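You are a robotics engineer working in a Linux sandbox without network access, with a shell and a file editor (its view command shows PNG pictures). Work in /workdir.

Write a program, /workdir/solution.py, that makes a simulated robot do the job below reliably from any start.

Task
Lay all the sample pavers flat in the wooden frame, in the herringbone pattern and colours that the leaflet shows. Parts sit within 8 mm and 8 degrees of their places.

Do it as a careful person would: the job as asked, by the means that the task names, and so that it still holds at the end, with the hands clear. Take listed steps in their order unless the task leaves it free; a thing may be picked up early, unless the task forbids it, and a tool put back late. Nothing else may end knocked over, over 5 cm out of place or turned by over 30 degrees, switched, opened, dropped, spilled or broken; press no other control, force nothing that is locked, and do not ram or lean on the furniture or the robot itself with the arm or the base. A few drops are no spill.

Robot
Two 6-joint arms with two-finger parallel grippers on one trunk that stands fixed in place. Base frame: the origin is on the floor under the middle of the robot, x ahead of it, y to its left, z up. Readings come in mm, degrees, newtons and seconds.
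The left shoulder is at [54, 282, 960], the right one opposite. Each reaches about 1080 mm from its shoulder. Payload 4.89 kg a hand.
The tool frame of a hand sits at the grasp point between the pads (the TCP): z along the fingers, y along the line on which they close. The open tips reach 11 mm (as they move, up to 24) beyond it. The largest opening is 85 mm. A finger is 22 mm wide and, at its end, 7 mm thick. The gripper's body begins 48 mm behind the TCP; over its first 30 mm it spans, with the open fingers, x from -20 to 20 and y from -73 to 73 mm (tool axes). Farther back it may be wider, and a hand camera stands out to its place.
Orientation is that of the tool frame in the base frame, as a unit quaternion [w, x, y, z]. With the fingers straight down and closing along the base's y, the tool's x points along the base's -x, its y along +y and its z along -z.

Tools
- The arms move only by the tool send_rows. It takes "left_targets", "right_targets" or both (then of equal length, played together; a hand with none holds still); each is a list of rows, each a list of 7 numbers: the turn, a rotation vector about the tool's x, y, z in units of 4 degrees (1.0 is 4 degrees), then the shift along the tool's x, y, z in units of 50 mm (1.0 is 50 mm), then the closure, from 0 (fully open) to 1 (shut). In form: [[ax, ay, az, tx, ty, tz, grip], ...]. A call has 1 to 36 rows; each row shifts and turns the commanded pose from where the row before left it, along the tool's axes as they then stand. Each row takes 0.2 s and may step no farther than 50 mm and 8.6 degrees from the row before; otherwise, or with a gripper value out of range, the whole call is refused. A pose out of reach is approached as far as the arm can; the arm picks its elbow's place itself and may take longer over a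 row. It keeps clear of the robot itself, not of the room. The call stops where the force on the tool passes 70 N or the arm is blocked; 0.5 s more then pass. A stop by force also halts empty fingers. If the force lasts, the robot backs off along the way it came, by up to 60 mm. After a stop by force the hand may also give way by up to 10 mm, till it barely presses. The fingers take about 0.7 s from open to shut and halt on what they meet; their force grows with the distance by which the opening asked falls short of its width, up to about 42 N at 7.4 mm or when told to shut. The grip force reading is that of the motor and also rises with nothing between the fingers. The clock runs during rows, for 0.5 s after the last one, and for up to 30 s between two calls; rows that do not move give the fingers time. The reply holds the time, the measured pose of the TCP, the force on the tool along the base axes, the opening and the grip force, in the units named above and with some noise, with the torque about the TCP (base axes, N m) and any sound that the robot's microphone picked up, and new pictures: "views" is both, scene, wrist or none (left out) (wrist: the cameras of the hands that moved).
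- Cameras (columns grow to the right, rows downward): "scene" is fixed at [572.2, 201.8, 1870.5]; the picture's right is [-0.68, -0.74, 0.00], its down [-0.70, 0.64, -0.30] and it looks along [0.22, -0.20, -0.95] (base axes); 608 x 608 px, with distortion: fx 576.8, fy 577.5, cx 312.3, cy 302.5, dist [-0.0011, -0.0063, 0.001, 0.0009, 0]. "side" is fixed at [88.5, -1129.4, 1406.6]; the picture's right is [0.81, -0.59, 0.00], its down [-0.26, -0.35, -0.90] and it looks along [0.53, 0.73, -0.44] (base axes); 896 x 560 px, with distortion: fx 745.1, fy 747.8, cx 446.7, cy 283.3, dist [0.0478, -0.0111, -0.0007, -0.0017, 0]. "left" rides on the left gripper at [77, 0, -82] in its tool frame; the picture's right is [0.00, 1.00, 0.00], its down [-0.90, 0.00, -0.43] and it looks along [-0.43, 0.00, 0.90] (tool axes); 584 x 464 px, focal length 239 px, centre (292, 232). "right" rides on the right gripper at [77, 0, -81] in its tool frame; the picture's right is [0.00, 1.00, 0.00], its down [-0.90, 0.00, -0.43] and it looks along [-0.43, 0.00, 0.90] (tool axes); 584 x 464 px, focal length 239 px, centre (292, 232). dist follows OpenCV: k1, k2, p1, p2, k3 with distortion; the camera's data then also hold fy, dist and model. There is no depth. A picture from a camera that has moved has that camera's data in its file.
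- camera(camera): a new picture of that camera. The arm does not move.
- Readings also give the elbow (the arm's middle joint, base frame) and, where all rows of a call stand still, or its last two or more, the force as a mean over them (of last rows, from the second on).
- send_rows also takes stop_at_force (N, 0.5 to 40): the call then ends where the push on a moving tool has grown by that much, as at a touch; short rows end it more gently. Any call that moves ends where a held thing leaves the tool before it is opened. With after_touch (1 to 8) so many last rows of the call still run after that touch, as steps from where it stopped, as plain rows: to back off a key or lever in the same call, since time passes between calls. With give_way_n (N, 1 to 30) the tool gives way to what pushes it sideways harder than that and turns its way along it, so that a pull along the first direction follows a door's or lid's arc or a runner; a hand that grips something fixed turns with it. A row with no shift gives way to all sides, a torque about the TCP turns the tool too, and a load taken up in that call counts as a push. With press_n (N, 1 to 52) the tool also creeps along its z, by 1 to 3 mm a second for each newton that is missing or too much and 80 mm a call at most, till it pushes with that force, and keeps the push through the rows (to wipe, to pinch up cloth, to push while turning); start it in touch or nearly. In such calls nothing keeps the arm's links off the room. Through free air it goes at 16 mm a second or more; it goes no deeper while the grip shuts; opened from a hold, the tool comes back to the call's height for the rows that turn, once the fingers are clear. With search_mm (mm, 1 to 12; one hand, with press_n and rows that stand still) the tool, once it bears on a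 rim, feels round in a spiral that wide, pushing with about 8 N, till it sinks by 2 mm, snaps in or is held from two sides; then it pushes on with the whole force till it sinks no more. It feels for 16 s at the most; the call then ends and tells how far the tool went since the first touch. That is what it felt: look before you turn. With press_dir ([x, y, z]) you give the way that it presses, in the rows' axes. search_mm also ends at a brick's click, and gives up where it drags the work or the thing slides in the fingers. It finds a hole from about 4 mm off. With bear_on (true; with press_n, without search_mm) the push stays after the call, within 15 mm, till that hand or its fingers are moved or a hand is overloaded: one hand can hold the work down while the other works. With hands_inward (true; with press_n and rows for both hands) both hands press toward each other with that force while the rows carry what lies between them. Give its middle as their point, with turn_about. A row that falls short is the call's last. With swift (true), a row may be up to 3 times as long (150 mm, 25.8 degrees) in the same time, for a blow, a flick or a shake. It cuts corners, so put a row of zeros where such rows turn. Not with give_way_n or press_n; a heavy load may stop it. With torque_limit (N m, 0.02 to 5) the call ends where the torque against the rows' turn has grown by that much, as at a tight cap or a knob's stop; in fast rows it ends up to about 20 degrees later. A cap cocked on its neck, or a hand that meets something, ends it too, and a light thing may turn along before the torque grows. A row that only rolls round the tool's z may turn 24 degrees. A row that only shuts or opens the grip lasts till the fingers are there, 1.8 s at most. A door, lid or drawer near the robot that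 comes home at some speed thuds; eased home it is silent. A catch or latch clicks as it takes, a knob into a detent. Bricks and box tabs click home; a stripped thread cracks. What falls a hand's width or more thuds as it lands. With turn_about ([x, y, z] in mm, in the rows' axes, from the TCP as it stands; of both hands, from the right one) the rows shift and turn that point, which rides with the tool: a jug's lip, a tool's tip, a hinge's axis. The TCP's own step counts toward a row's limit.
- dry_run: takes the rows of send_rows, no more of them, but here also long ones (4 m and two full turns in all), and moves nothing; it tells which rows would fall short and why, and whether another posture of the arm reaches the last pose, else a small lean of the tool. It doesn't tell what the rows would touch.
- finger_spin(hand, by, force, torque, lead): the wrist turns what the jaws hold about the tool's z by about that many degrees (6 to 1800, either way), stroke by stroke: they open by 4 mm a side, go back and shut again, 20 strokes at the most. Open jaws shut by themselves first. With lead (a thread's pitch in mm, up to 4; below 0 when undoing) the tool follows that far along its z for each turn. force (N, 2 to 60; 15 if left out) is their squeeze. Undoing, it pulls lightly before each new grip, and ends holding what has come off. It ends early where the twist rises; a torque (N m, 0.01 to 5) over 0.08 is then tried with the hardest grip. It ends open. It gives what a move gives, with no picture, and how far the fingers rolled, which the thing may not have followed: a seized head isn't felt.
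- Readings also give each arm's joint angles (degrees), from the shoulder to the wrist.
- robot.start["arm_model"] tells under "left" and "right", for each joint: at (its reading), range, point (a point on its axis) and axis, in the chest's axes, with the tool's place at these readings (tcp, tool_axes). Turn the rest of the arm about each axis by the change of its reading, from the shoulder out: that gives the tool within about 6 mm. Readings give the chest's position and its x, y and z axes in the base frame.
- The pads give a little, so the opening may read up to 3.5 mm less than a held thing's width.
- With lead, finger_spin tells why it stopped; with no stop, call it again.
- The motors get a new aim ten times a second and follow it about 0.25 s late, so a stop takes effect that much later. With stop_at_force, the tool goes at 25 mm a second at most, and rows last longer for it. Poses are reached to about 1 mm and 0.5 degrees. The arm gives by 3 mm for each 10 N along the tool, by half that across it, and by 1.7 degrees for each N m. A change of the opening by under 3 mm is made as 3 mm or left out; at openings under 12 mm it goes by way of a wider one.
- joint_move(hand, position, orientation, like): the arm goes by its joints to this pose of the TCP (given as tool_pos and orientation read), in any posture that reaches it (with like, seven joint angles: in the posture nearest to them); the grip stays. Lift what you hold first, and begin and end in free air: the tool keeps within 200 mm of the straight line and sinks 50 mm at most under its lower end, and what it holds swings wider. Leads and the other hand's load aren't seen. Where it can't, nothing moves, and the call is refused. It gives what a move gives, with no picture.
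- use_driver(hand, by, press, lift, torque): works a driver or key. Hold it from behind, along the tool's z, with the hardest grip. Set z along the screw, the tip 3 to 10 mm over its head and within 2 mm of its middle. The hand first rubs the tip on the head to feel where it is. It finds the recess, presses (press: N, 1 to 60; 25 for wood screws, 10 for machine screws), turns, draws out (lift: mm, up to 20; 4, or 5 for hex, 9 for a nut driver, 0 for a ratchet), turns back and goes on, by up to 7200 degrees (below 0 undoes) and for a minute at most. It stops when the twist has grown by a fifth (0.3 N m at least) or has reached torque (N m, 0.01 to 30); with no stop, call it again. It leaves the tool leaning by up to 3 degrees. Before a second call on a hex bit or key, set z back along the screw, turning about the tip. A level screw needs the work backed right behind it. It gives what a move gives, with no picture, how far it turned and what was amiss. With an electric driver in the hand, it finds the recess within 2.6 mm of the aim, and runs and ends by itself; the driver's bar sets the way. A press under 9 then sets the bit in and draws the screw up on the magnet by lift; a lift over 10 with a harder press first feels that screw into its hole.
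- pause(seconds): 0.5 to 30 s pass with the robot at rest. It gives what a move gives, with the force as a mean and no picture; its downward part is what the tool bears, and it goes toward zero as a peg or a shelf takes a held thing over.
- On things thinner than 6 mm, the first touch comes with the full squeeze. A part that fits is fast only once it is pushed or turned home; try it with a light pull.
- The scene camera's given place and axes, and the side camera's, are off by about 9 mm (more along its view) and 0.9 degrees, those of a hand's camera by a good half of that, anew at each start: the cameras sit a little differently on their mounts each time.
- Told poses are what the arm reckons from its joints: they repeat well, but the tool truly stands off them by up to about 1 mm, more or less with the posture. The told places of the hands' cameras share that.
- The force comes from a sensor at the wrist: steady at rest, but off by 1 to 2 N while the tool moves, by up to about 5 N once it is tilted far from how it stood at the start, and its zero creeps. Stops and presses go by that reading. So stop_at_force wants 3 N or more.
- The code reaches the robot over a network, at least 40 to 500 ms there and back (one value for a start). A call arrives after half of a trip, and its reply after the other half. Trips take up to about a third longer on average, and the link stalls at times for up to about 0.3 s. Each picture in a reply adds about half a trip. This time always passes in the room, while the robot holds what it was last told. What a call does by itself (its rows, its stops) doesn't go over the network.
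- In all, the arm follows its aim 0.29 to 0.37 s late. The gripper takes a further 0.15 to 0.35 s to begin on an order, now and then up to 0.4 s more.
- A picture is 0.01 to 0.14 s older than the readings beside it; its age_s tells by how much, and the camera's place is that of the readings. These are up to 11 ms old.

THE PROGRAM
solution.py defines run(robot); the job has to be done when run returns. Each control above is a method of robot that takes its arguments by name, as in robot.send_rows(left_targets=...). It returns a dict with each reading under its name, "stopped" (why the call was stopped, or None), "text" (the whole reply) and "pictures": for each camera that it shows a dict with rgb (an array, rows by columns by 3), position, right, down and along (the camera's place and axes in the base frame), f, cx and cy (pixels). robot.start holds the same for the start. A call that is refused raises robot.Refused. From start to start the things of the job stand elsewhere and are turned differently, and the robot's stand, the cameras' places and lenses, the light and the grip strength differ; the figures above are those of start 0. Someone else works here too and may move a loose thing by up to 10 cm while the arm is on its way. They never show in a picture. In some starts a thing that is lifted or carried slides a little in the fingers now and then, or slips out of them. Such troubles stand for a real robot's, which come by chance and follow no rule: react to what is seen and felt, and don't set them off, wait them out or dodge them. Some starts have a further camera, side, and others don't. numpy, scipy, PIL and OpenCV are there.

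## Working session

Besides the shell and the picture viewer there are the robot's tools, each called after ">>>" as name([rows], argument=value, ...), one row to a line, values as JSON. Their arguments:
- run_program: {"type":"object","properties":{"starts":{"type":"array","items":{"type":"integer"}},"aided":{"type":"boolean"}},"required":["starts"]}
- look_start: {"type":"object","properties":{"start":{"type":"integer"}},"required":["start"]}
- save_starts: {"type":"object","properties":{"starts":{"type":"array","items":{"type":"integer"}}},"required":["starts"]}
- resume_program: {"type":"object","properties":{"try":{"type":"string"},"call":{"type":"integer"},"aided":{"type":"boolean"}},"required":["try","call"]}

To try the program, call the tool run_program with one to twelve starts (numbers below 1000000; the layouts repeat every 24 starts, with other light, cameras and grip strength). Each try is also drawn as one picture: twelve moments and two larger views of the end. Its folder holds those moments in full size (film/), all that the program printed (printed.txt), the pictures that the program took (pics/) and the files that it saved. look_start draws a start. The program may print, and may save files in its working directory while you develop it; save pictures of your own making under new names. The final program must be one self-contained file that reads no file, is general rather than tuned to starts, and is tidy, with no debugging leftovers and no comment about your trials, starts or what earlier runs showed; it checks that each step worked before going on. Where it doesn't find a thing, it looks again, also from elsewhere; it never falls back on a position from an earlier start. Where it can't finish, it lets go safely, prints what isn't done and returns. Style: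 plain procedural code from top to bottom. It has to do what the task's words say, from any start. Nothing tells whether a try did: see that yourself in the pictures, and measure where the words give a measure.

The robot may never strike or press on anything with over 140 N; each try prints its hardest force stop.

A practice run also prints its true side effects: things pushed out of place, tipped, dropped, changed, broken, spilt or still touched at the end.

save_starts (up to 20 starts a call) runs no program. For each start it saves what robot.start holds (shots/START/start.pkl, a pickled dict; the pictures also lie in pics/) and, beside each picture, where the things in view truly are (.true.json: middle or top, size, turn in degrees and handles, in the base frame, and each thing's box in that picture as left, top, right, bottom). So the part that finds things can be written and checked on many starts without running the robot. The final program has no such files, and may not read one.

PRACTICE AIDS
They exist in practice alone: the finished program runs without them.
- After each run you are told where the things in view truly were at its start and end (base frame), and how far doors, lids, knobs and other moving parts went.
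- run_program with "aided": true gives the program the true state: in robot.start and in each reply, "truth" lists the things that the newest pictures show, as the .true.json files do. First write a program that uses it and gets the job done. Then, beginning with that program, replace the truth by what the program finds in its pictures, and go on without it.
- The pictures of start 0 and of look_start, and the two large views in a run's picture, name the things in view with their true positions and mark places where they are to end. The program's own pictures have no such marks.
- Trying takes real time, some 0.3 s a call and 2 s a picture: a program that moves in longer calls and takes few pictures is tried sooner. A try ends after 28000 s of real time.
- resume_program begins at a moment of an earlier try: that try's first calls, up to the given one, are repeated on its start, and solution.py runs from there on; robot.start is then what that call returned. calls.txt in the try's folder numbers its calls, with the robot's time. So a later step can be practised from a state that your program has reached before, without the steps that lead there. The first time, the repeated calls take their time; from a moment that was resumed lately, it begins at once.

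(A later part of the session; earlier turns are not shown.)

View /workdir/v/a.png

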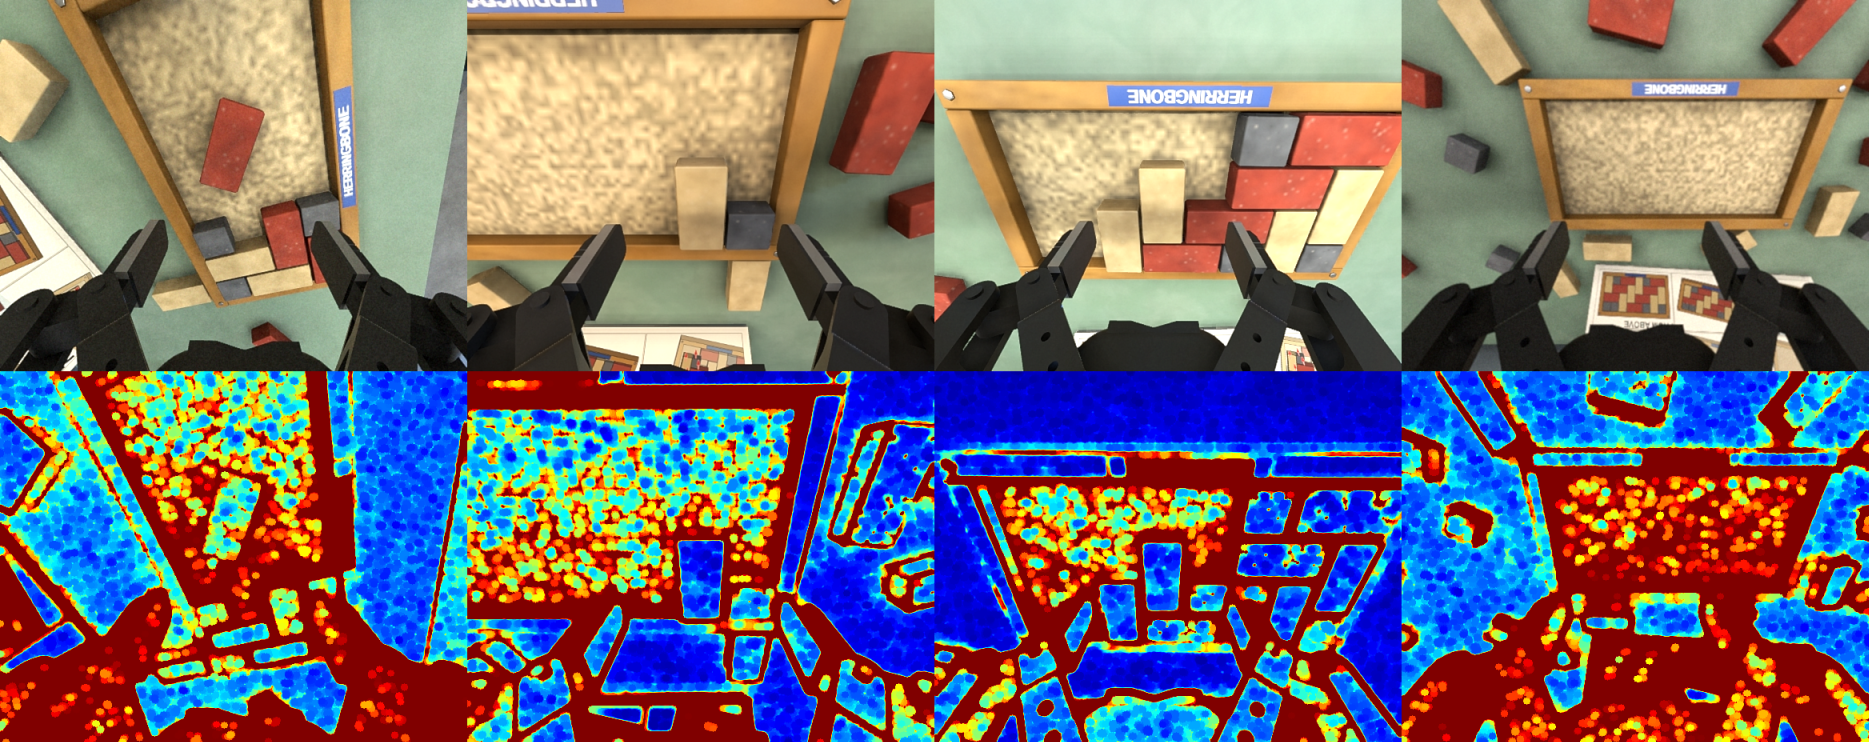

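```bash
cd /workdir/dev; wc -l *.py; cat p1_head.py p2_see.py
```

```text
   36 base0.py
   29 col.py
   35 dbg.py
   55 fitframe.py
   29 lg.py
    8 mont.py
  133 p1_head.py
   82 p2_see.py
  203 p3_fit.py
  124 p4_hand.py
  302 p5_world.py
  373 p6_act.py
   48 t_ba.py
  107 t_ba2.py
   15 t_col2.py
   13 t_frame.py
   19 t_hand.py
   13 t_held.py
   15 t_held2.py
    9 t_lab.py
   34 t_laid.py
   12 t_laid2.py
   27 t_leaf.py
   14 t_sand.py
   12 x_probe.py
 1747 total
"""Lay the sample pavers in the wooden frame, in the herringbone pattern of the leaflet.

Lengths are in mm and angles in degrees. A pose is a 4 x 4 matrix in the base frame.
"""
import functools
import itertools
from types import SimpleNamespace as Record

import cv2
import numpy as np
from scipy.optimize import least_squares, linear_sum_assignment
from scipy.spatial.transform import Rotation

# ---------------------------------------------------------------- the kit

HALF_SIZE = {"red": np.array([40.75, 20.0, 12.0]),
             "beige": np.array([40.75, 20.0, 12.0]),
             "grey": np.array([20.0, 20.0, 12.0])}
THICK = 24.0            # of a paver
PITCH = 41.5            # of the pattern's grid
ROUNDING = 2.7          # radius of the edges of pavers and rails
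EDGE_SHADE = 0.25       # pixels by which such an edge's shading makes a thing look smaller

# The frame's own axes start in the middle of the sand bed, with x to the right
# and y away from whoever stands at the label.
FRAME_INNER = np.array([166.75, 83.75])
FRAME_OUTER = np.array([186.75, 103.75])
RAIL_TOP = 16.5         # over the bed
BED_HEIGHT = 10.0       # over the table

# The leaflet's steps, a line each: colour, then column and row of the paver's middle on the 8 x 4 grid,
# counted from the far left. Red lies along the frame, beige across it.
PATTERN = [("grey", 0, 0), ("beige", 1, 0.5), ("beige", 0, 1.5),
           ("red", 0.5, 3), ("red", 1.5, 2), ("grey", 2, 0),
           ("grey", 2, 3), ("red", 2.5, 1), ("red", 3.5, 0),
           ("beige", 5, 0.5), ("beige", 4, 1.5), ("beige", 3, 2.5),
           ("red", 4.5, 3), ("grey", 6, 0), ("grey", 7, 0),
           ("red", 5.5, 2), ("red", 6.5, 1), ("beige", 7, 2.5), ("grey", 6, 3)]

# Colours as log(R / G) and log(B / G), each less that of the table top.
HUES = {"table": (0.0, 0.0), "red": (0.88, -0.07), "beige": (0.27, -0.15),
        "grey": (0.14, 0.14), "wood": (0.44, -0.42), "blue": (-0.07, 0.58)}
LABEL = {name: index for index, name in enumerate([*HUES, "white", "hidden"])}

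# The stretch in front of the robot where the search for the kit begins.
WORK_LOW, WORK_HIGH, WORK_HEIGHT = np.array([450.0, -850.0]), np.array([1300.0, 850.0]), 740.0

# ---------------------------------------------------------------- geometry

CORNERS = np.array(list(itertools.product((-1.0, 1.0), repeat=3)))


def make_pose(place, yaw=0.0):
    pose = np.eye(4)
    cos, sin = np.cos(np.radians(yaw)), np.sin(np.radians(yaw))
    pose[:2, :2] = [[cos, -sin], [sin, cos]]
    pose[:3, 3] = place
    return pose


def twist(six):
    """The pose for a shift (first three numbers) and a rotation vector (last three)."""
    pose = np.eye(4)
    pose[:3, :3] = cv2.Rodrigues(np.radians(np.asarray(six[3:], float)))[0]
    pose[:3, 3] = six[:3]
    return pose


def untwist(pose):
    return np.array([*pose[:3, 3], *Rotation.from_matrix(pose[:3, :3]).as_rotvec(degrees=True)])


def inverse(pose):
    return np.linalg.inv(pose)


def apply(pose, points):
    return np.asarray(points) @ pose[:3, :3].T + pose[:3, 3]


def shifted(pose, by):
    return make_pose(by) @ pose


def yaw_of(pose):
    return np.degrees(np.arctan2(pose[1, 0], pose[0, 0]))


def wrap(angle, period=360.0):
    return (angle + period / 2) % period - period / 2


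def unit(vectors):
    return vectors / np.maximum(np.linalg.norm(vectors, axis=-1, keepdims=True), 1e-9)


def grid(*axes):
    return np.stack(np.meshgrid(*axes, indexing="ij"), -1).reshape(-1, len(axes))


def make_box(pose, half, colour=None):
    return Record(pose=pose, half=np.asarray(half, float), colour=colour)


def make_paver(colour, pose):
    return make_box(pose, HALF_SIZE[colour], colour)


def corners_of(box):
    return apply(box.pose, CORNERS * box.half)


def distance_to(box, points):
    """Signed distance of points from a box."""
    beyond = np.abs(apply(inverse(box.pose), points)) - box.half
    return np.linalg.norm(np.maximum(beyond, 0), axis=-1) + np.minimum(beyond.max(-1), 0)


def rails_of(frame):
    """The frame's two long and two short rails."""
    middle, half = (FRAME_OUTER + FRAME_INNER) / 2, (FRAME_OUTER - FRAME_INNER) / 2
    level, height = (RAIL_TOP - BED_HEIGHT) / 2, (RAIL_TOP + BED_HEIGHT) / 2
    return ([make_box(frame @ make_pose([0, side * middle[1], level]), [FRAME_OUTER[0], half[1], height], "wood")
             for side in (-1, 1)]
            + [make_box(frame @ make_pose([side * middle[0], 0, level]), [half[0], FRAME_INNER[1], height], "wood")
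               for side in (-1, 1)])


def slot_pose(slot):
    """Where a paver of the pattern belongs, in the frame's axes."""
    colour, column, row = PATTERN[slot]
    return make_pose([(column - 3.5) * PITCH, (1.5 - row) * PITCH, THICK / 2], 90 if colour == "beige" else 0)


# ---------------------------------------------------------------- pictures

def project(view, points):
    """Pixels and depths of points."""
    local = (np.asarray(points) - view.pose[:3, 3]) @ view.pose[:3, :3]
    return local[..., :2] / np.maximum(local[..., 2:], 1.0) * view.focal + view.centre, local[..., 2]


def back_project(view, pixels, height):
    """Where the rays through pixels meet a level plane."""
    flat = (np.asarray(pixels, float) - view.centre) / view.focal
    rays = np.concatenate([flat, np.ones_like(flat[..., :1])], -1) @ view.pose[:3, :3].T
    return view.pose[:3, 3] + rays * (height - view.pose[2, 3]) / np.minimum(rays[..., 2:], -0.02)


def pixel_values(view, image, points, outside):
    pixels, depth = project(view, points)
    column, row = np.rint(np.clip(pixels, -1, 1e4)).astype(int).T
    inside = (depth.T > 1) & (column >= 0) & (row >= 0) & (column < image.shape[1]) & (row < image.shape[0])
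    values = image[row * inside, column * inside]
    values[~inside] = outside
    return values.T


def labels_at(view, points):
    return pixel_values(view, view.labels, points, LABEL["hidden"])


def outline_mask(view, points, grow=0):
    """The pixels inside the convex outline of points."""
    mask = np.zeros(view.rgb.shape[:2], np.uint8)
    pixels, depth = project(view, points)
    if (depth > 1).sum() >= 3:
        hull = cv2.convexHull(np.rint(np.clip(pixels[depth > 1], -2e4, 2e4) * 8).astype(np.int32))
        cv2.fillConvexPoly(mask, hull, 1, shift=3)
        if grow:
            cv2.polylines(mask, [hull], True, 1, 2 * grow + 1, shift=3)
    return mask > 0


def hues_of(rgb):
    rgb = rgb + 2.0
    return np.log(rgb[..., [0, 2]] / rgb[..., [1]])


def table_colour(view, frame):
    """The commonest colour on the work area round the frame."""
    spots = grid(np.arange(600.0, 1100, 5), np.arange(-600.0, 600, 5), [WORK_HEIGHT])
    if frame is not None:
        spots = spots[distance_to(make_box(frame, [*FRAME_OUTER, 500]), spots) > 20]
    colours = pixel_values(view, cv2.blur(view.rgb, (5, 5)), spots, 0).T
    colours = colours[colours[:, 1] > 0.6 * np.percentile(colours[:, 1], 95) * 0.6 + 10]
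    hues = hues_of(colours)
    trials = hues[::max(1, len(hues) // 200)]
    near = np.linalg.norm(hues - trials[:, None], axis=2) < 0.05
    peak = hues[near[near.sum(1).argmax()]].mean(0)
    return np.median(colours[np.linalg.norm(hues - peak, axis=1) < 0.08], axis=0)


def raw_view(picture):
    """A picture as a pinhole camera would have taken it."""
    focal = np.array([picture["f"], picture.get("fy", picture["f"])], float)
    centre = np.array([picture["cx"], picture["cy"]], float) - 0.5
    rgb = np.asarray(picture["rgb"])[..., :3].astype(np.float32)
    if picture.get("dist") is not None:
        matrix = np.array([[focal[0], 0, centre[0]], [0, focal[1], centre[1]], [0, 0, 1]])
        rgb = cv2.undistort(rgb, matrix, np.asarray(picture["dist"], float))
    pose = make_pose(picture["position"])
    pose[:3, :3] = Rotation.from_matrix(np.array([picture[axis] for axis in ("right", "down", "along")]).T).as_matrix()
    return Record(rgb=rgb, focal=focal, centre=centre, told=pose, pose=pose)


def label_view(view, table):
    """Name each pixel's colour, and prepare the channels in which edges are measured."""
    smooth = cv2.GaussianBlur(view.rgb, (0, 0), 1.0)
    hues = hues_of(smooth) - hues_of(table)
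    view.labels = np.argmin([np.sum((hues - np.float32(hue)) ** 2, axis=2) for hue in HUES.values()], axis=0).astype(np.uint8)
    view.labels[(view.labels == LABEL["grey"]) & (smooth[..., 1] > 1.1 * table[1])] = LABEL["white"]
    view.labels[smooth.max(2) == 0] = LABEL["hidden"]
    red, green, blue = np.moveaxis(cv2.GaussianBlur(view.rgb, (0, 0), 0.7) / table, 2, 0)
    view.channels = np.dstack([red - green, blue - green, 0.3 * green]).astype(np.float32)
```

```bash
cd /workdir/dev; cat p3_fit.py p4_hand.py
```

```text
# ---------------------------------------------------------------- fitting shapes to pictures

def solve(residuals, spread, scale, start=None, steps=4):
    """Robust least squares. The unknowns are expected within their spread; those with none stay at 0."""
    spread = np.asarray(spread, float)
    free = np.flatnonzero(spread)
    values = np.zeros(len(spread)) if start is None else start.copy()
    for _ in range(steps):
        errors = residuals(values)
        slopes = np.array([residuals(values + 0.01 * row) - errors for row in np.eye(len(spread))[free]]).T / 0.01
        weighted = slopes.T / (scale ** 2 + errors ** 2)
        prior = 1 / spread[free] ** 2
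        values[free] -= np.linalg.solve(weighted @ slopes + np.diag(prior), weighted @ errors + prior * values[free])
    return values


def edge_samples(half, counts):
    """Points along a box's twelve edges, and the normals of the two faces that meet at each."""
    points, firsts, seconds = [], [], []
    for along in range(3):
        run = np.outer((np.arange(counts[along]) + 0.5) / counts[along] * 2 - 1, np.eye(3)[along])
        for signs in itertools.product((-1, 1), repeat=2):
            first, second = np.eye(3)[[(along + 1) % 3, (along + 2) % 3]] * np.array(signs)[:, None]
            points.append((run + first + second) * half)
            firsts.append(np.broadcast_to(first, run.shape))
            seconds.append(np.broadcast_to(second, run.shape))
    return np.vstack(points), np.vstack(firsts), np.vstack(seconds)


def hidden_by(boxes, eye, points):
    """Which points have one of the boxes between them and the eye."""
    hidden = np.zeros(len(points), bool)
    for box in boxes:
        into = inverse(box.pose)
        origin = apply(into, eye)
        rays = apply(into, points) - origin + 1e-9
        near, far = np.sort([(-box.half - origin) / rays, (box.half - origin) / rays], axis=0)
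        hidden |= (near.max(1) < far.min(1)) & (near.max(1) < 1) & (far.min(1) > 0)
    return hidden


def visible_edges(view, box, others, creases):
    """Points on the outline of a rounded box, if asked also on the edges inside it, and their directions."""
    eye = apply(inverse(box.pose), view.pose[:3, 3])
    spacing = max(2.5, 4 * np.linalg.norm(eye) / view.focal[0])
    core = np.maximum(box.half - ROUNDING, 0.1)
    points, first, second = edge_samples(core, np.ceil(2 * core / spacing).astype(int))
    along, sight = np.cross(first, second), eye - points
    faces = (np.sum(sight * first, 1) > 0).astype(int) + (np.sum(sight * second, 1) > 0)
    outward = unit(np.cross(along, sight))
    outward *= np.sign(np.sum(outward * (first + second), 1))[:, None]
    outward[faces == 2] = unit(first + second)[faces == 2]
    grain = np.abs(project(view, apply(box.pose, points))[1])[:, None] / view.focal[0]
    points = apply(box.pose, points + (ROUNDING - EDGE_SHADE * grain) * outward)
    along, outward = along @ box.pose[:3, :3].T, outward @ box.pose[:3, :3].T
    margin = 1.5 * grain * outward
    keep = (faces == 1) | (faces == 2) & creases
    keep[keep] = ((labels_at(view, points[keep]) != LABEL["hidden"])
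                  & ~hidden_by(others, view.pose[:3, 3], (points - margin)[keep]))
    return points[keep], along[keep], faces[keep] == 2


def trace(view, box, others, reach, creases=False):
    """Find in the picture, within reach pixels, the edges that a box should show."""
    points, along, inner = visible_edges(view, box, others, creases)
    seen = Record(view=view, points=apply(inverse(box.pose), points), inner=inner,
                  pixels=np.zeros((0, 2)), normals=np.zeros((0, 2)), found=np.zeros(0, bool))
    if len(points) == 0:
        return seen
    pixels = project(view, points)[0]
    tangents = unit(project(view, points + along)[0] - pixels)
    seen.normals = tangents[:, ::-1] * [1, -1]
    offsets = np.arange(-np.ceil(reach) - 1, np.ceil(reach) + 1.1, 0.5)
    lines = pixels[:, None] + seen.normals[:, None] * offsets[:, None]
    profiles = sum(cv2.remap(view.channels, np.float32(lines + tangents[:, None] * aside), None, cv2.INTER_LINEAR,
                             borderMode=cv2.BORDER_REPLICATE) for aside in (-2, -1, 0, 1, 2)) / 5
    contrast = np.linalg.norm(profiles[:, 2:] - profiles[:, :-2], axis=2)
    before, middle, after = contrast[:, :-2], contrast[:, 1:-1], contrast[:, 2:]
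    peaks = np.where((middle >= before) & (middle > after), middle, 0)
    best = np.arange(len(points)), np.argmax(np.minimum(peaks, 0.25) * np.exp(-(offsets[2:-2] / reach) ** 2), axis=1)
    fine = 0.25 * (before[best] - after[best]) / np.minimum(before[best] - 2 * middle[best] + after[best], -1e-9)
    seen.found = peaks[best] > 0.02
    seen.pixels = pixels + seen.normals * np.where(seen.found, offsets[2:-2][best[1]] + fine, 0)[:, None]
    return seen


def edge_errors(seen, pose):
    """How many pixels the traced edges lie off those of the box at a pose."""
    errors = np.sum((project(seen.view, apply(pose, seen.points))[0] - seen.pixels) * seen.normals, 1)
    return errors * seen.found * np.where(seen.inner, 0.5, 1.0)


def fit(views, boxes, others, spread, reaches, creases=False):
    """Move a rigid group of boxes onto its edges in the views; spread is in the axes of the first box.

    Returns the first box's new pose, the share of the edges that agree, and how many points were tried."""
    origin = boxes[0].pose
    mounts = [inverse(origin) @ box.pose for box in boxes]
    values = np.zeros(6)
    for reach in reaches:
        moved = [make_box(origin @ twist(values) @ mount, box.half) for box, mount in zip(boxes, mounts)]
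        traces = [(trace(view, box, others + [part for part in moved if part is not box], reach, creases), mount)
                  for view in views for box, mount in zip(moved, mounts)]
        traces = [(seen, mount) for seen, mount in traces if len(seen.points)]
        if not traces:
            return origin, 0.0, 0

        def residuals(trial):
            pose = origin @ twist(trial)
            return np.concatenate([edge_errors(seen, pose @ mount) for seen, mount in traces])

        values = solve(residuals, spread, 0.2 * reach, values, steps=3)
    found = np.concatenate([seen.found for seen, _ in traces])
    return origin @ twist(values), np.mean(found & (np.abs(residuals(values)) < 0.8)), len(found)


def match(view, patch, half, poses, margin):
    """For each pose of a box, from -1 to 1: how well it fills a patch of the picture and ends where that ends."""
    signs, first, second = edge_samples(np.ones(3), np.clip(half // 8, 1, 8).astype(int))
    eyes = np.einsum("nji,nj->ni", poses[:, :3, :3], view.pose[:3, 3] - poses[:, :3, 3])
    on_outline = (eyes @ first.T > np.abs(first) @ half) != (eyes @ second.T > np.abs(second) @ half)

    def values(points):
        return pixel_values(view, patch, points @ poses[:, :3, :3].transpose(0, 2, 1) + poses[:, None, :3, 3], 0.5)

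    inside = values(signs * np.maximum(half - margin, 0)).mean(1)
    return inside - np.sum(values(signs * (half + margin)) * on_outline, 1) / np.maximum(on_outline.sum(1), 1)


def level_poses(places, yaws):
    poses = np.tile(np.array([make_pose([0, 0, 0], yaw) for yaw in yaws]), (len(places), 1, 1))
    poses[:, :3, 3] = np.repeat(places, len(yaws), axis=0)
    return poses


def patches_of(mask, least):
    """The connected patches of a mask that have at least so many pixels, the largest first."""
    count, numbers, stats, _ = cv2.connectedComponentsWithStats(mask.astype(np.uint8), connectivity=4)
    order = sorted(range(1, count), key=lambda number: -stats[number, cv2.CC_STAT_AREA])
    return [numbers == number for number in order if stats[number, cv2.CC_STAT_AREA] >= least]


def middle_of(patch):
    return np.argwhere(patch).mean(0)[::-1]


# ---------------------------------------------------------------- finding the frame and the leaflet

def fit_frame(views, frame, others, spread, reaches):
    rails = rails_of(frame)
    bed = make_box(frame @ make_pose([0, 0, -BED_HEIGHT]), [*(FRAME_INNER + 1), BED_HEIGHT])
    return fit(views, [make_box(frame @ make_pose([0, 0, 0]), [0, 0, 0])] + rails, others + [bed], spread, reaches)


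def find_frame(view, height):
    """The frame's pose from one view, or None; height is where the table top is expected."""
    step = 4.0
    xs, ys = (np.arange(low, high, step) for low, high in zip(WORK_LOW, WORK_HIGH))
    level = height + BED_HEIGHT
    wood = (labels_at(view, grid(xs, ys, [level + RAIL_TOP])) == LABEL["wood"]).reshape(len(xs), len(ys))
    span = np.arange(-60, 61) * step
    best = (0.0,)
    for yaw in range(-180, 0, 3):
        beyond = (np.abs(grid(span, span) @ make_pose([0, 0, 0], yaw)[:2, :2]) - (FRAME_INNER + FRAME_OUTER) / 2).max(1)
        rail, beside = np.abs(beyond) < 9, np.abs(np.abs(beyond) - 25) < 8
        kernel = (rail / rail.sum() - beside / beside.sum()).reshape(len(span), len(span))
        scores = cv2.filter2D(np.float32(wood), -1, np.float32(kernel), borderType=cv2.BORDER_CONSTANT)
        i, j = np.unravel_index(scores.argmax(), scores.shape)
        best = max(best, (scores[i, j], xs[i], ys[j], yaw))
    if best[0] < 0.25:
        return None
    frame, share, _ = fit_frame([view], make_pose([*best[1:3], level], best[3]), [], [20, 20, 20, 0, 0, 5], (6, 4, 3, 2))
    label = grid(np.arange(-40.0, 41, 4), [-97, -94, -91], [RAIL_TOP])
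    bare = [np.mean(labels_at(view, apply(frame, label * [side, side, 1])) == LABEL["wood"]) for side in (1, -1)]
    if share < 0.4 or abs(bare[0] - bare[1]) < 0.3:
        return None
    return frame if bare[0] < bare[1] else frame @ make_pose([0, 0, 0], 180)


def leaflet_boxes(foot):
    """The leaning leaflet and its prop, from the pose of the middle of its lower edge."""
    return [make_box(foot @ twist([0, 0, 3, 0, 30, 0]) @ make_pose([1.5, 0, 148.5]), [1.5, 210, 148.5], "white"),
            make_box(foot @ make_pose([125, 0, 40]), [75, 185, 40], "white")]


def find_leaflet(view, height):
    """The pose of the middle of the leaflet's lower edge, or None."""
    board = leaflet_boxes(np.eye(4))[0]
    white = cv2.morphologyEx(np.uint8(view.labels == LABEL["white"]), cv2.MORPH_CLOSE, np.ones((3, 3)))
    best_score, best = 0.6, None
    for patch in patches_of(white, 1500)[:6]:
        hull = cv2.convexHull(np.argwhere(patch)[:, ::-1].astype(np.int32))
        filled = cv2.fillConvexPoly(np.zeros(patch.shape, np.float32), hull, 1.0)
        foot = make_pose(back_project(view, middle_of(filled), height + board.pose[2, 3]) - board.pose[:3, 3])
        for step in (20.0, 8.0, 3.0):
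            around = np.arange(-3, 4) * step
            feet = level_poses(foot[:3, 3] + grid(around, around, [0]), yaw_of(foot) + around / 2)
            scores = match(view, cv2.GaussianBlur(filled, (0, 0), step / 3), board.half, feet @ board.pose, 10)
            foot = feet[scores.argmax()]
        if scores.max() > best_score:
            best_score, best = scores.max(), foot
    return best

# ---------------------------------------------------------------- the hand and the arm

ARM_LENGTH, ARM_OFFSET, WRIST_LINK, TOOL_LENGTH = 817.0, 134.0, 100.0, 242.0
WIDE, READY, RELEASE, SHUT = 85.0, 52.0, 47.0, 0.0       # openings of the gripper
FINGERS_DOWN = np.diag([-1.0, 1.0, -1.0, 1.0])


def tip_reach(width):
    """How far the fingertips stand beyond the TCP."""
    return np.interp(width, [0, 20, 40, 50, 60, 70, 85], [23.7, 23.7, 22.0, 20.5, 18.5, 16.0, 11.0])


def gripper_parts(width):
    """The corners of convex pieces that cover the gripper, in the tool's axes."""
    tip, inner = tip_reach(width), width / 2
    parts = [np.vstack([grid([-21, 21], [-36, 36], [-50, -85]), grid([-38, 38], [-20, 20], [-66, -85])])]
    for side in (-1, 1):
        parts += [grid([-11, 11], [side * inner, side * (inner + 7.5)], [tip, tip - 40]),
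                  np.vstack([grid([-8, 8], [side * inner, side * (inner + 11)], [tip - 9]),
                             grid([-14, 14], [side * (inner - 1), side * (inner + 22)], [tip - 48])]),
                  np.vstack([grid([-20, 20], [side * (inner + 1), side * (inner + 15)], [tip - 44]),
                             grid([-14, 14], [side * (inner + 34)], [tip - 54]),
                             grid([-20, 20], [side * 8, side * 68], [-85])])]
    return parts


@functools.lru_cache
def hand_points(width):
    """Points all over the hand with its camera, closest together on the pads, in the tool's axes."""
    tip, inner = tip_reach(width), width / 2
    pads = grid(np.linspace(-11, 11, 9), [-inner - 7.5, -inner, inner, inner + 7.5], [tip, tip - 7, tip - 16])
    camera = grid([40, 60, 85, 110], [-25, 0, 25], [-66, -95, -125])
    body = grid([-60, -30, 0, 30], [-45, 0, 45], [-90, -130, -170])
    return np.vstack([pads, camera, body, *gripper_parts(width)])


def tool_pose(place, yaw, lean=(0.0, 0.0)):
    """Fingers down and the camera behind, as seen along yaw; then tipped by the level rotation vector lean."""
    return twist([*place, *lean, 0]) @ make_pose([0, 0, 0], yaw) @ FINGERS_DOWN


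def posture(arm, pose):
    """For a tool pose: the length that the arm has to spare, its heading, and the angle of its last joint."""
    fingers = pose[:3, 2]
    wrist = pose[:3, 3] - TOOL_LENGTH * fingers - arm.base
    heading = np.arctan2(wrist[1], wrist[0]) + arm.side * np.arcsin(min(1, ARM_OFFSET / np.hypot(*wrist[:2])))
    across = np.array([-np.sin(heading), np.cos(heading), 0])
    outward = unit(np.cross(fingers, across))
    links = wrist - WRIST_LINK * outward
    spare = ARM_LENGTH - np.linalg.norm(links - (links @ across) * across)
    return spare, np.degrees(heading), np.degrees(np.arctan2(-pose[:3, 1] @ outward, -pose[:3, 0] @ outward))


def reachable(arm, pose, spare=4.0):
    left_over, _, roll = posture(arm, pose)
    return left_over >= spare and abs(roll) <= 168


def coordinates(arm, pose):
    """Place, yaw and lean of a tool pose, with the yaw inside the last joint's range."""
    axis = np.cross([0, 0, -1], pose[:3, 2])
    lean = unit(axis) * np.degrees(np.arctan2(np.linalg.norm(axis), -pose[2, 2]))
    _, heading, roll = posture(arm, pose)
    yaw = yaw_of(twist([0, 0, 0, *-lean]) @ pose @ FINGERS_DOWN)
    return np.array([*pose[:3, 3], heading + roll + wrap(yaw - heading - roll), *lean[:2]])


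def path_through(arm, poses, stride):
    """The poses on straight lines from the arm's aim through the given ones, a row of send_rows apart."""
    marks = [coordinates(arm, pose) for pose in (arm.aim, *poses)]
    path = []
    for start, end in zip(marks, marks[1:]):
        change = end - start
        count = max(np.linalg.norm(change[:3]) / stride, (abs(change[3]) + np.linalg.norm(change[4:])) / 8, 1)
        path += [tool_pose(mark[:3], mark[3], mark[4:]) for mark in np.linspace(start, end, int(np.ceil(count)) + 1)[1:]]
    return path


def take_readings(job, reply):
    for arm in job.arms:
        if arm.name + "_tool_pos" in reply:
            w, x, y, z = reply[arm.name + "_orientation"]
            told = make_pose(reply[arm.name + "_tool_pos"])
            told[:3, :3] = Rotation.from_quat([x, y, z, w]).as_matrix()
            arm.pose = shifted(told, arm.offset)
            arm.width = reply[arm.name + "_gripper_width"]
            arm.force = np.array(reply[arm.name + "_contact_force"])


def move(job, arm, poses, opening=None, stride=48.0, rest=0, **options):
    """Move a hand through poses, then rest for some rows. Returns why it was stopped, or None.

    Rows count from the pose last commanded. That is kept as the arm's aim, and drawn toward the readings."""
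    if opening is not None:
        arm.opening = opening
    closure = float(1 - arm.opening / WIDE)
    path = path_through(arm, poses, stride)
    path += [path[-1] if path else arm.aim] * rest
    for first in range(0, len(path), 36):
        part = path[first:first + 36]
        steps = [untwist(inverse(start) @ end) for start, end in zip([arm.aim] + part, part)]
        rows = [[*np.round(step[3:] / 4, 6).tolist(), *np.round(step[:3] / 50, 6).tolist(), closure] for step in steps]
        reply = job.robot.send_rows(**{arm.name + "_targets": rows}, **options)
        take_readings(job, reply)
        miss = untwist(inverse(part[-1]) @ arm.pose)
        if reply["stopped"] or np.abs(miss).max() > 4:
            arm.aim, arm.readings = arm.pose, 1
            if reply["stopped"]:
                return reply["stopped"]
        else:
            arm.readings += 1
            arm.aim = part[-1] @ twist(miss * max(0.15, 1 / arm.readings))
    return None


def set_opening(job, arm, opening):
    return move(job, arm, [], opening, rest=1)


def feel_down(job, arm, pose, force=5.0, stride=3.0):
    """Go slowly to a pose. Returns whether something was touched on the way."""
    return move(job, arm, [pose], stride=stride, stop_at_force=force) is not None
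```

```bash
cd /workdir/dev; cat p5_world.py; cat dbg.py lg.py build.sh
```

```text
# ---------------------------------------------------------------- what is where

class Stuck(Exception):
    """The job cannot be carried on."""


def laid_pavers(job):
    return [make_paver(PATTERN[slot][0], job.frame @ pose) for slot, pose in job.laid.items()]


def fixtures(job):
    """The frame with its bed, and the leaflet."""
    bed = make_box(job.frame @ make_pose([0, 0, -BED_HEIGHT]), [*FRAME_INNER, BED_HEIGHT], "sand")
    return rails_of(job.frame) + [bed] + ([] if job.leaflet is None else leaflet_boxes(job.leaflet))


def things(job, but=None):
    return fixtures(job) + laid_pavers(job) + [paver for paver in job.loose if paver is not but]


def table_height(job):
    return job.frame[2, 3] - BED_HEIGHT


def clearance(points, boxes):
    """The least distance of points from boxes; the leaflet is given a wider berth."""
    low, high = points.min(0), points.max(0)
    least = 60.0
    for box in boxes:
        extent = np.abs(box.pose[:3, :3]) @ box.half + least + 10
        if (box.pose[:3, 3] + extent > low).all() and (box.pose[:3, 3] - extent < high).all():
            least = min(least, distance_to(box, points).min() - (10 if box.colour == "white" else 0))
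    return least


def hand_clearance(job, pose, opening, boxes):
    points = apply(pose, hand_points(opening))
    return min(clearance(points, boxes), points[:, 2].min() - table_height(job))


def rim_points(paver):
    return apply(paver.pose, edge_samples(paver.half, (paver.half // 2.5).astype(int))[0])


def on_table(job, points, margin):
    return all(cv2.pointPolygonTest(job.outline, (float(x), float(y)), True) >= margin for x, y, _ in points)


def table_hull(view):
    """The corners, in pixels, of the part of the table that a view shows."""
    green = cv2.morphologyEx(np.uint8(view.labels == LABEL["table"]), cv2.MORPH_OPEN, np.ones((5, 5)))
    patches = patches_of(green, 2500 if view.arm is None else 300)
    if not patches:
        return np.zeros((0, 2), np.int32)
    return cv2.convexHull(np.argwhere(np.any(patches, axis=0))[:, ::-1].astype(np.int32))[:, 0]


def look(job, arm=None):
    """A new view from an arm's camera, or from the scene camera."""
    name = "scene" if arm is None else arm.name
    view = raw_view(job.robot.camera(camera=name)["pictures"][name])
    view.arm = arm
    if arm is not None:
        view.tool = view.told @ inverse(arm.mount)
        view.tool[:3, 3] = arm.pose[:3, 3]
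        view.told = view.tool @ arm.mount
    view.pose = view.told @ twist(job.camera_error[name])
    if name not in job.table_colour:
        job.table_colour[name] = table_colour(view, job.frame)
    label_view(view, job.table_colour[name])
    if arm is not None:
        for part in gripper_parts(arm.width):
            view.labels[outline_mask(view, apply(view.tool, part), 2 if arm.calibrated else 18)] = LABEL["hidden"]
    return view


def pavers_in(job, view):
    """The pavers that a view shows lying on the table."""
    level = table_height(job)
    known = fixtures(job) + laid_pavers(job)
    unclear = np.any([outline_mask(view, corners_of(box), 2) for box in known], axis=0) | (view.labels == LABEL["hidden"])
    hull = table_hull(view)
    if len(hull) == 0:
        return []
    off_table = cv2.fillConvexPoly(np.ones(unclear.shape, np.uint8), hull, 0) > 0
    found = []
    for colour, half in HALF_SIZE.items():
        blind = unclear | off_table if colour == "grey" else unclear
        mask = cv2.morphologyEx(np.uint8((view.labels == LABEL[colour]) & ~blind), cv2.MORPH_OPEN, np.ones((4, 4))) > 0
        patch_image = cv2.GaussianBlur(np.float32(np.where(blind, 0.5, view.labels == LABEL[colour])), (0, 0), 1.0)
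        patches = patches_of(mask, 100)
        while patches:
            patch = patches.pop()
            middle = back_project(view, middle_of(patch), level + THICK / 2)
            grain = np.linalg.norm(middle - view.pose[:3, 3]) / view.focal[0]
            if grain > 3.2 or patch.sum() * grain ** 2 < 1.6 * half[0] * half[1] or not on_table(job, [middle], -40):
                continue
            around = np.arange(-5, 6) * half[0] / 7
            poses = level_poses(middle + grid(around, around, [0]), np.arange(0, 90 if colour == "grey" else 180, 10))
            pose = poses[match(view, patch_image, half, poses, 5).argmax()]
            around = np.arange(-2, 3) * 1.5
            poses = level_poses(pose[:3, 3] + grid(around, around, [0]), yaw_of(pose) + around * 2)
            scores = match(view, patch_image, half, poses, 3)
            if scores.max() < 0.45:
                continue
            paver = make_paver(colour, poses[scores.argmax()])
            paver.grain, paver.score = grain, scores.max()
            found.append(paver)
            rest = patch & ~outline_mask(view, corners_of(paver), 3)
            if rest.sum() < 0.8 * patch.sum():
                patches += patches_of(rest, 100)
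    for paver in found:
        others = known + [other for other in found if other is not paver]
        reach = max(2.0, 3 / paver.grain)
        paver.pose, paver.share, paver.count = fit([view], [paver], others, [4, 4, 0, 0, 0, 6], (reach, 2, 1.5))
        paver.view = view
    return found


def overlap(first, second):
    return min(distance_to(first, second.pose[:3, 3]), distance_to(second, first.pose[:3, 3])) < 10


def note_pavers(job, view):
    """Bring the list of loose pavers up to date with a view."""
    found = pavers_in(job, view)
    kept = []
    for paver in job.loose:
        again = [other for other in found if overlap(paver, other)]
        if again:
            same = again[0].colour == paver.colour and np.linalg.norm(again[0].pose[:3, 3] - paver.pose[:3, 3]) < 3 + 3 * again[0].grain
            if same and again[0].grain > max(1.5 * paver.grain, 1.2):
                found = [other for other in found if other is not again[0]]
                kept.append(paver)
        else:
            labels = labels_at(view, apply(paver.pose, grid(*np.linspace(-0.6, 0.6, 4) * paver.half[:, None])))
            if np.mean(labels == LABEL["table"]) < 0.5:
                kept.append(paver)
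    job.loose = kept + found


def note_frame(job, view, held=()):
    """Follow the frame in a view. Returns whether it is where it was."""
    others = laid_pavers(job) + job.loose + list(held)
    frame, share, count = fit_frame([view], job.frame, others, [0.2, 0.2, 0.1, 0, 0, 0.03], (3, 1.5))
    report('frame', share, count, untwist(inverse(job.frame) @ frame))
    if share > 0.6:
        job.frame = frame
    return share > 0.5 or count < 30


def note_laid(job, view, slot):
    """Measure how a laid paver lies. Returns whether the view shows it there, flat on the bed."""
    paver = make_paver(PATTERN[slot][0], job.frame @ job.laid[slot])
    others = fixtures(job) + [other for number, other in zip(job.laid, laid_pavers(job)) if number != slot]
    top = paver.pose @ make_pose([0, 0, THICK / 2])
    spots = apply(top, grid(*np.linspace(-0.6, 0.6, 5) * paver.half[:2, None], [0]))
    if np.mean(labels_at(view, spots) == LABEL[paver.colour]) < 0.6:
        report('laid', slot, 'colour', np.mean(labels_at(view, spots) == LABEL[paver.colour]))
        return False
    shade = np.median(pixel_values(view, view.channels, spots, 0), axis=1)
    likeness = np.exp(-np.sum((view.channels - shade) ** 2, axis=2) / (0.3 * np.linalg.norm(shade)) ** 2)
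    likeness = np.float32(np.where(view.labels == LABEL["hidden"], 0.5, likeness))
    around = np.arange(-7.0, 8)
    poses = level_poses(top[:3, 3] + grid(around, around, [0]), yaw_of(top) + around[1:-1] * 1.5)
    scores = match(view, likeness, paver.half * [1, 1, 0] - [1.5, 1.5, 0], poses, 1.5)
    paver.pose = shifted(poses[scores.argmax()], [0, 0, -THICK / 2])
    pose, share, count = fit([view], [paver], others, [0.7, 0.7, 0, 0, 0, 1], (2, 1.5))
    report('laid', slot, 'score', scores.max(), share, count, untwist(inverse(slot_pose(slot)) @ inverse(job.frame) @ pose)[[0, 1, 5]],
           'coarse', untwist(inverse(paver.pose) @ pose)[[0, 1, 5]], 'moved', untwist(inverse(job.frame @ job.laid[slot]) @ pose)[[0, 1, 5]])
    if share > 0.5:
        job.laid[slot] = inverse(job.frame) @ pose
    return share > 0.5


# ---------------------------------------------------------------- getting about

def travel(job, arm, goal, opening=None, rest=0):
    """Go to a pose over all things and round the leaflet. Returns why the arm was stopped, or None."""
    opening = arm.opening if opening is None else opening
    boxes = things(job)
    if arm.held is None:
        points, gap = hand_points(opening), 25.0
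    else:
        points, gap = np.vstack([hand_points(40.0), rim_points(arm.held)]), 12.0
    top = max(corners_of(box)[:, 2].max() for box in boxes if box.colour != "white")
    top = max(top, job.frame[2, 3] + THICK)

    def over(pose):
        pose = shifted(pose, [0, 0, max(0.0, top + gap - apply(pose, points)[:, 2].min())])
        for _ in range(10):
            if posture(arm, pose)[0] < 2:
                pose = shifted(pose, unit((arm.base - pose[:3, 3]) * [1, 1, 0]) * 3)
        return pose

    start, end = over(arm.aim), over(goal)
    leaflet = [box for box in boxes if box.colour == "white"]
    best = None
    for back_first, back_last in sorted(itertools.product((0, 80, 200), repeat=2), key=sum):
        route = [start, shifted(start, [-back_first, 0, 0]), shifted(end, [-back_last, 0, 0]), end, goal]
        route = [pose for pose, last in zip(route, [arm.aim] + route) if pose is goal or np.abs(pose - last).max() > 1e-6]
        path = path_through(arm, route, 20.0)
        room = min(min(clearance(apply(pose, points), leaflet), posture(arm, pose)[0] + 1) for pose in path)
        if best is None or room > best[0]:
            best = room, route
        if room > 0:
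            break
    return move(job, arm, best[1], opening, rest=rest)


def park(job, arm):
    if not arm.parked:
        home = tool_pose([380, 620 * arm.side, arm.base[2] + 40], 30 * arm.side)
        if job.frame is None:
            move(job, arm, [shifted(arm.aim, [0, 0, max(0.0, home[2, 3] - arm.aim[2, 3])]), home])
        else:
            travel(job, arm, home)
        arm.parked = True


def bring(job, arm, goal, opening=None, rest=0):
    """Send the other arm aside, then travel."""
    for other in job.arms:
        if other is not arm:
            park(job, other)
    arm.parked = False
    return travel(job, arm, goal, opening, rest)


# ---------------------------------------------------------------- the survey

def calibrate(job, arm, first):
    """Find how a hand's camera truly sits, from views of the frame all round.

    The first arm also fixes where the frame is; the second one's readings get an offset to agree with that."""
    views = []
    for aside, ahead, height, yaw, lean in ((40, -10, 190, 0, (0, 0)), (110, -20, 90, 90, (0, 0)),
                                            (60, -70, 130, -170, (0, 0)), (60, -20, 110, -90, (0, 0)),
                                            (60, 30, 120, 0, (0, -25)), (120, -40, 110, 0, (-20, 0))):
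        place = job.frame[:3, 3] + [ahead, aside * arm.side, height]
        pose = tool_pose(place, yaw * arm.side, (lean[0] * arm.side, lean[1]))
        while not reachable(arm, pose) or hand_clearance(job, pose, WIDE, things(job)) < 15:
            pose = shifted(pose, [-10, 0, 0])
            if pose[0, 3] < WORK_LOW[0]:
                raise Stuck("the frame is out of reach")
        bring(job, arm, pose, WIDE, rest=2)
        views.append(look(job, arm))

    def settle(values):
        for view in views:
            view.pose = shifted(view.told, np.zeros(3) if first else values[6:9]) @ twist(values[:6])
        return shifted(start, values[6:9]) @ make_pose([0, 0, 0], values[9]) if first else start

    start = job.frame
    if first:
        start = fit_frame(views[:1], start, [], [20, 20, 20, 0, 0, 3], (20, 14, 8, 4))[0]
    values = np.zeros(10)
    for reach in (12, 8, 5, 3, 2, 1.5):
        frame = settle(values)
        rails = rails_of(frame)
        bed = make_box(frame @ make_pose([0, 0, -BED_HEIGHT]), [*(FRAME_INNER + 1), BED_HEIGHT])
        traces = [(trace(view, rail, [bed] + [other for other in rails if other is not rail], reach), inverse(frame) @ rail.pose)
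                  for view in views for rail in rails]
        traces = [(seen, mount) for seen, mount in traces if len(seen.points)]

        def residuals(trial):
            pose = settle(trial)
            return np.concatenate([edge_errors(seen, pose @ mount) for seen, mount in traces])

        values = solve(residuals, [5, 5, 5, 0.6, 0.6, 0.6] + ([10, 10, 10, 2] if first else [2, 2, 2, 0]), 0.2 * reach, values, 3)
    share = np.mean(np.concatenate([seen.found for seen, _ in traces]) & (np.abs(residuals(values)) < 0.8))
    report('calibrated', arm.name, values, share, np.median(np.abs(residuals(values))))
    if share < 0.6:
        return False
    job.frame = settle(values)
    job.camera_error[arm.name], arm.calibrated = values[:6], True
    if not first:
        arm.offset = values[6:9]
        arm.pose, arm.aim = shifted(arm.pose, arm.offset), shifted(arm.aim, arm.offset)
    return True


def survey(job):
    for arm in job.arms:
        park(job, arm)
    scene = look(job)
    job.frame = find_frame(scene, WORK_HEIGHT)
    if job.frame is None:
        raise Stuck("the frame is not found")
    job.leaflet = find_leaflet(scene, table_height(job))
    for arm in job.arms:
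        if not calibrate(job, arm, arm is job.arms[0]):
            raise Stuck("the frame cannot be measured")
    seen = fit_frame([scene], find_frame(scene, table_height(job)), [], [10, 10, 10, 1, 1, 2], (3, 2))[0]
    job.camera_error["scene"] = untwist(inverse(scene.told) @ job.frame @ inverse(seen) @ scene.pose)
    scene.pose = scene.told @ twist(job.camera_error["scene"])
    job.leaflet = find_leaflet(scene, table_height(job))
    job.outline = cv2.convexHull(np.float32(back_project(scene, table_hull(scene), table_height(job))[:, :2]))
    note_pavers(job, scene)
    report('survey', job.frame[:3, 3], yaw_of(job.frame), job.camera_error['scene'], len(job.loose))


# ---- development logging
import pickle as _pk, time as _tm, traceback as _tb, copy as _cp
np.set_printoptions(precision=2, suppress=True, linewidth=220)
_LOG = []; _J = {}
_OUT = open('log.txt', 'w') if __name__ != 'solution' or not __import__('os').environ.get('OFFLINE') else __import__('sys').stdout
def report(*a):
    line = ['[%d]' % _J.get('n', 0), *[round(float(x), 2) if isinstance(x, (float, np.floating)) else x for x in a]]
    print(*line, file=_OUT, flush=True)
    if a[0].isupper() and _OUT.name == 'log.txt': print(*line)
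class _Spy:
    def __init__(s, r): s._r = r; s.start = r.start; s.Refused = r.Refused
    def __getattr__(s, n):
        def f(**k):
            r = getattr(s._r, n)(**k); _J['n'] = _J.get('n', 0) + 1; _J['truth'] = r.get('truth', _J.get('truth')); _J['t'] = r.get('time', _J.get('t'))
            if n == 'camera': _J['pic'] = r['pictures'][k['camera']]
            if r.get('stopped') and 'as much as was asked' not in r['stopped']: report('STOPPED', r['stopped'][:200])
            for line in r['text'].split('\n'):
                if any(w in line for w in ('sound', 'thud', 'heard', 'short')): report('TEXT', line[:200])
            return r
        return f
_look = look
def look(job, arm=None):
    v = _look(job, arm)
    st = {k: _cp.deepcopy(x) for k, x in vars(job).items() if k not in ('robot', 'view', 'loose', 'ways')}
    st['loose'] = [Record(**{k: _cp.deepcopy(x) if k != 'view' else None for k, x in vars(p).items()}) for p in job.loose]
    pic = dict(_J['pic']); pic['rgb'] = cv2.imencode('.png', np.ascontiguousarray(pic['rgb']))[1]
    _LOG.append(dict(n=_J['n'], who=_tb.extract_stack()[-2].name, arm=arm and arm.name, pic=pic, job=st, truth=_J.get('truth')))
    return v
_run = run
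def run(robot):
    t = _tm.time(); c = _tm.process_time()
    try: _run(_Spy(robot))
    finally:
        _pk.dump(_LOG, open('log.pkl', 'wb')); print('real %.0f cpu %.0f robot %.0f' % (_tm.time() - t, _tm.process_time() - c, _J.get('t') or 0))
import pickle,sys,copy,os
os.environ['OFFLINE']='1'
sys.path.insert(0,'/workdir')
import solution as S
from solution import *
def load(run): return pickle.load(open(f'/workdir/runs/{run}/log.pkl','rb'))
class R:
    def __init__(s,e): s.e=e
    def camera(s,camera):
        p=dict(s.e['pic']); p['rgb']=cv2.imdecode(p['rgb'],1); return {'pictures':{camera:p}}
def restore(e, **over):
    job=Record(**copy.deepcopy(e['job'])); job.robot=R(e); job.view=None
    for k,v in over.items(): setattr(job,k,v)
    arm=next((a for a in job.arms if a.name==e['arm']),None)
    return job,arm
def view_of(job,arm): return S._look(job,arm)
def draw(view,boxes,others=(),scale=3,creases=True,reach=2,crop=None):
    im=cv2.resize(np.uint8(np.clip(view.rgb*1.4,0,255))[...,::-1],None,fx=scale,fy=scale,interpolation=cv2.INTER_CUBIC).copy()
    allp=[]
    for b in boxes:
        t=trace(view,b,[o for o in list(others)+list(boxes) if o is not b],reach,creases)
        if not len(t.points): continue
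        px=project(view,apply(b.pose,t.points))[0]; allp.append(px)
        for p,q,f in zip(px,t.pixels,t.found):
            cv2.circle(im,tuple(np.int32(((p+.5)*scale-.5)*16)),12,(0,255,0),-1,cv2.LINE_AA,4)
            if f: cv2.circle(im,tuple(np.int32(((q+.5)*scale-.5)*16)),12,(255,0,255),-1,cv2.LINE_AA,4)
    if crop is not None and allp:
        p=np.vstack(allp)*scale; lo=np.maximum(p.min(0)-crop,0).astype(int); hi=(p.max(0)+crop).astype(int); im=im[lo[1]:hi[1],lo[0]:hi[0]]
    return im
cd /workdir; cat dev/p[1-9]_*.py dev/dbg.py $1 > solution.py; python3 -m py_compile solution.py
```

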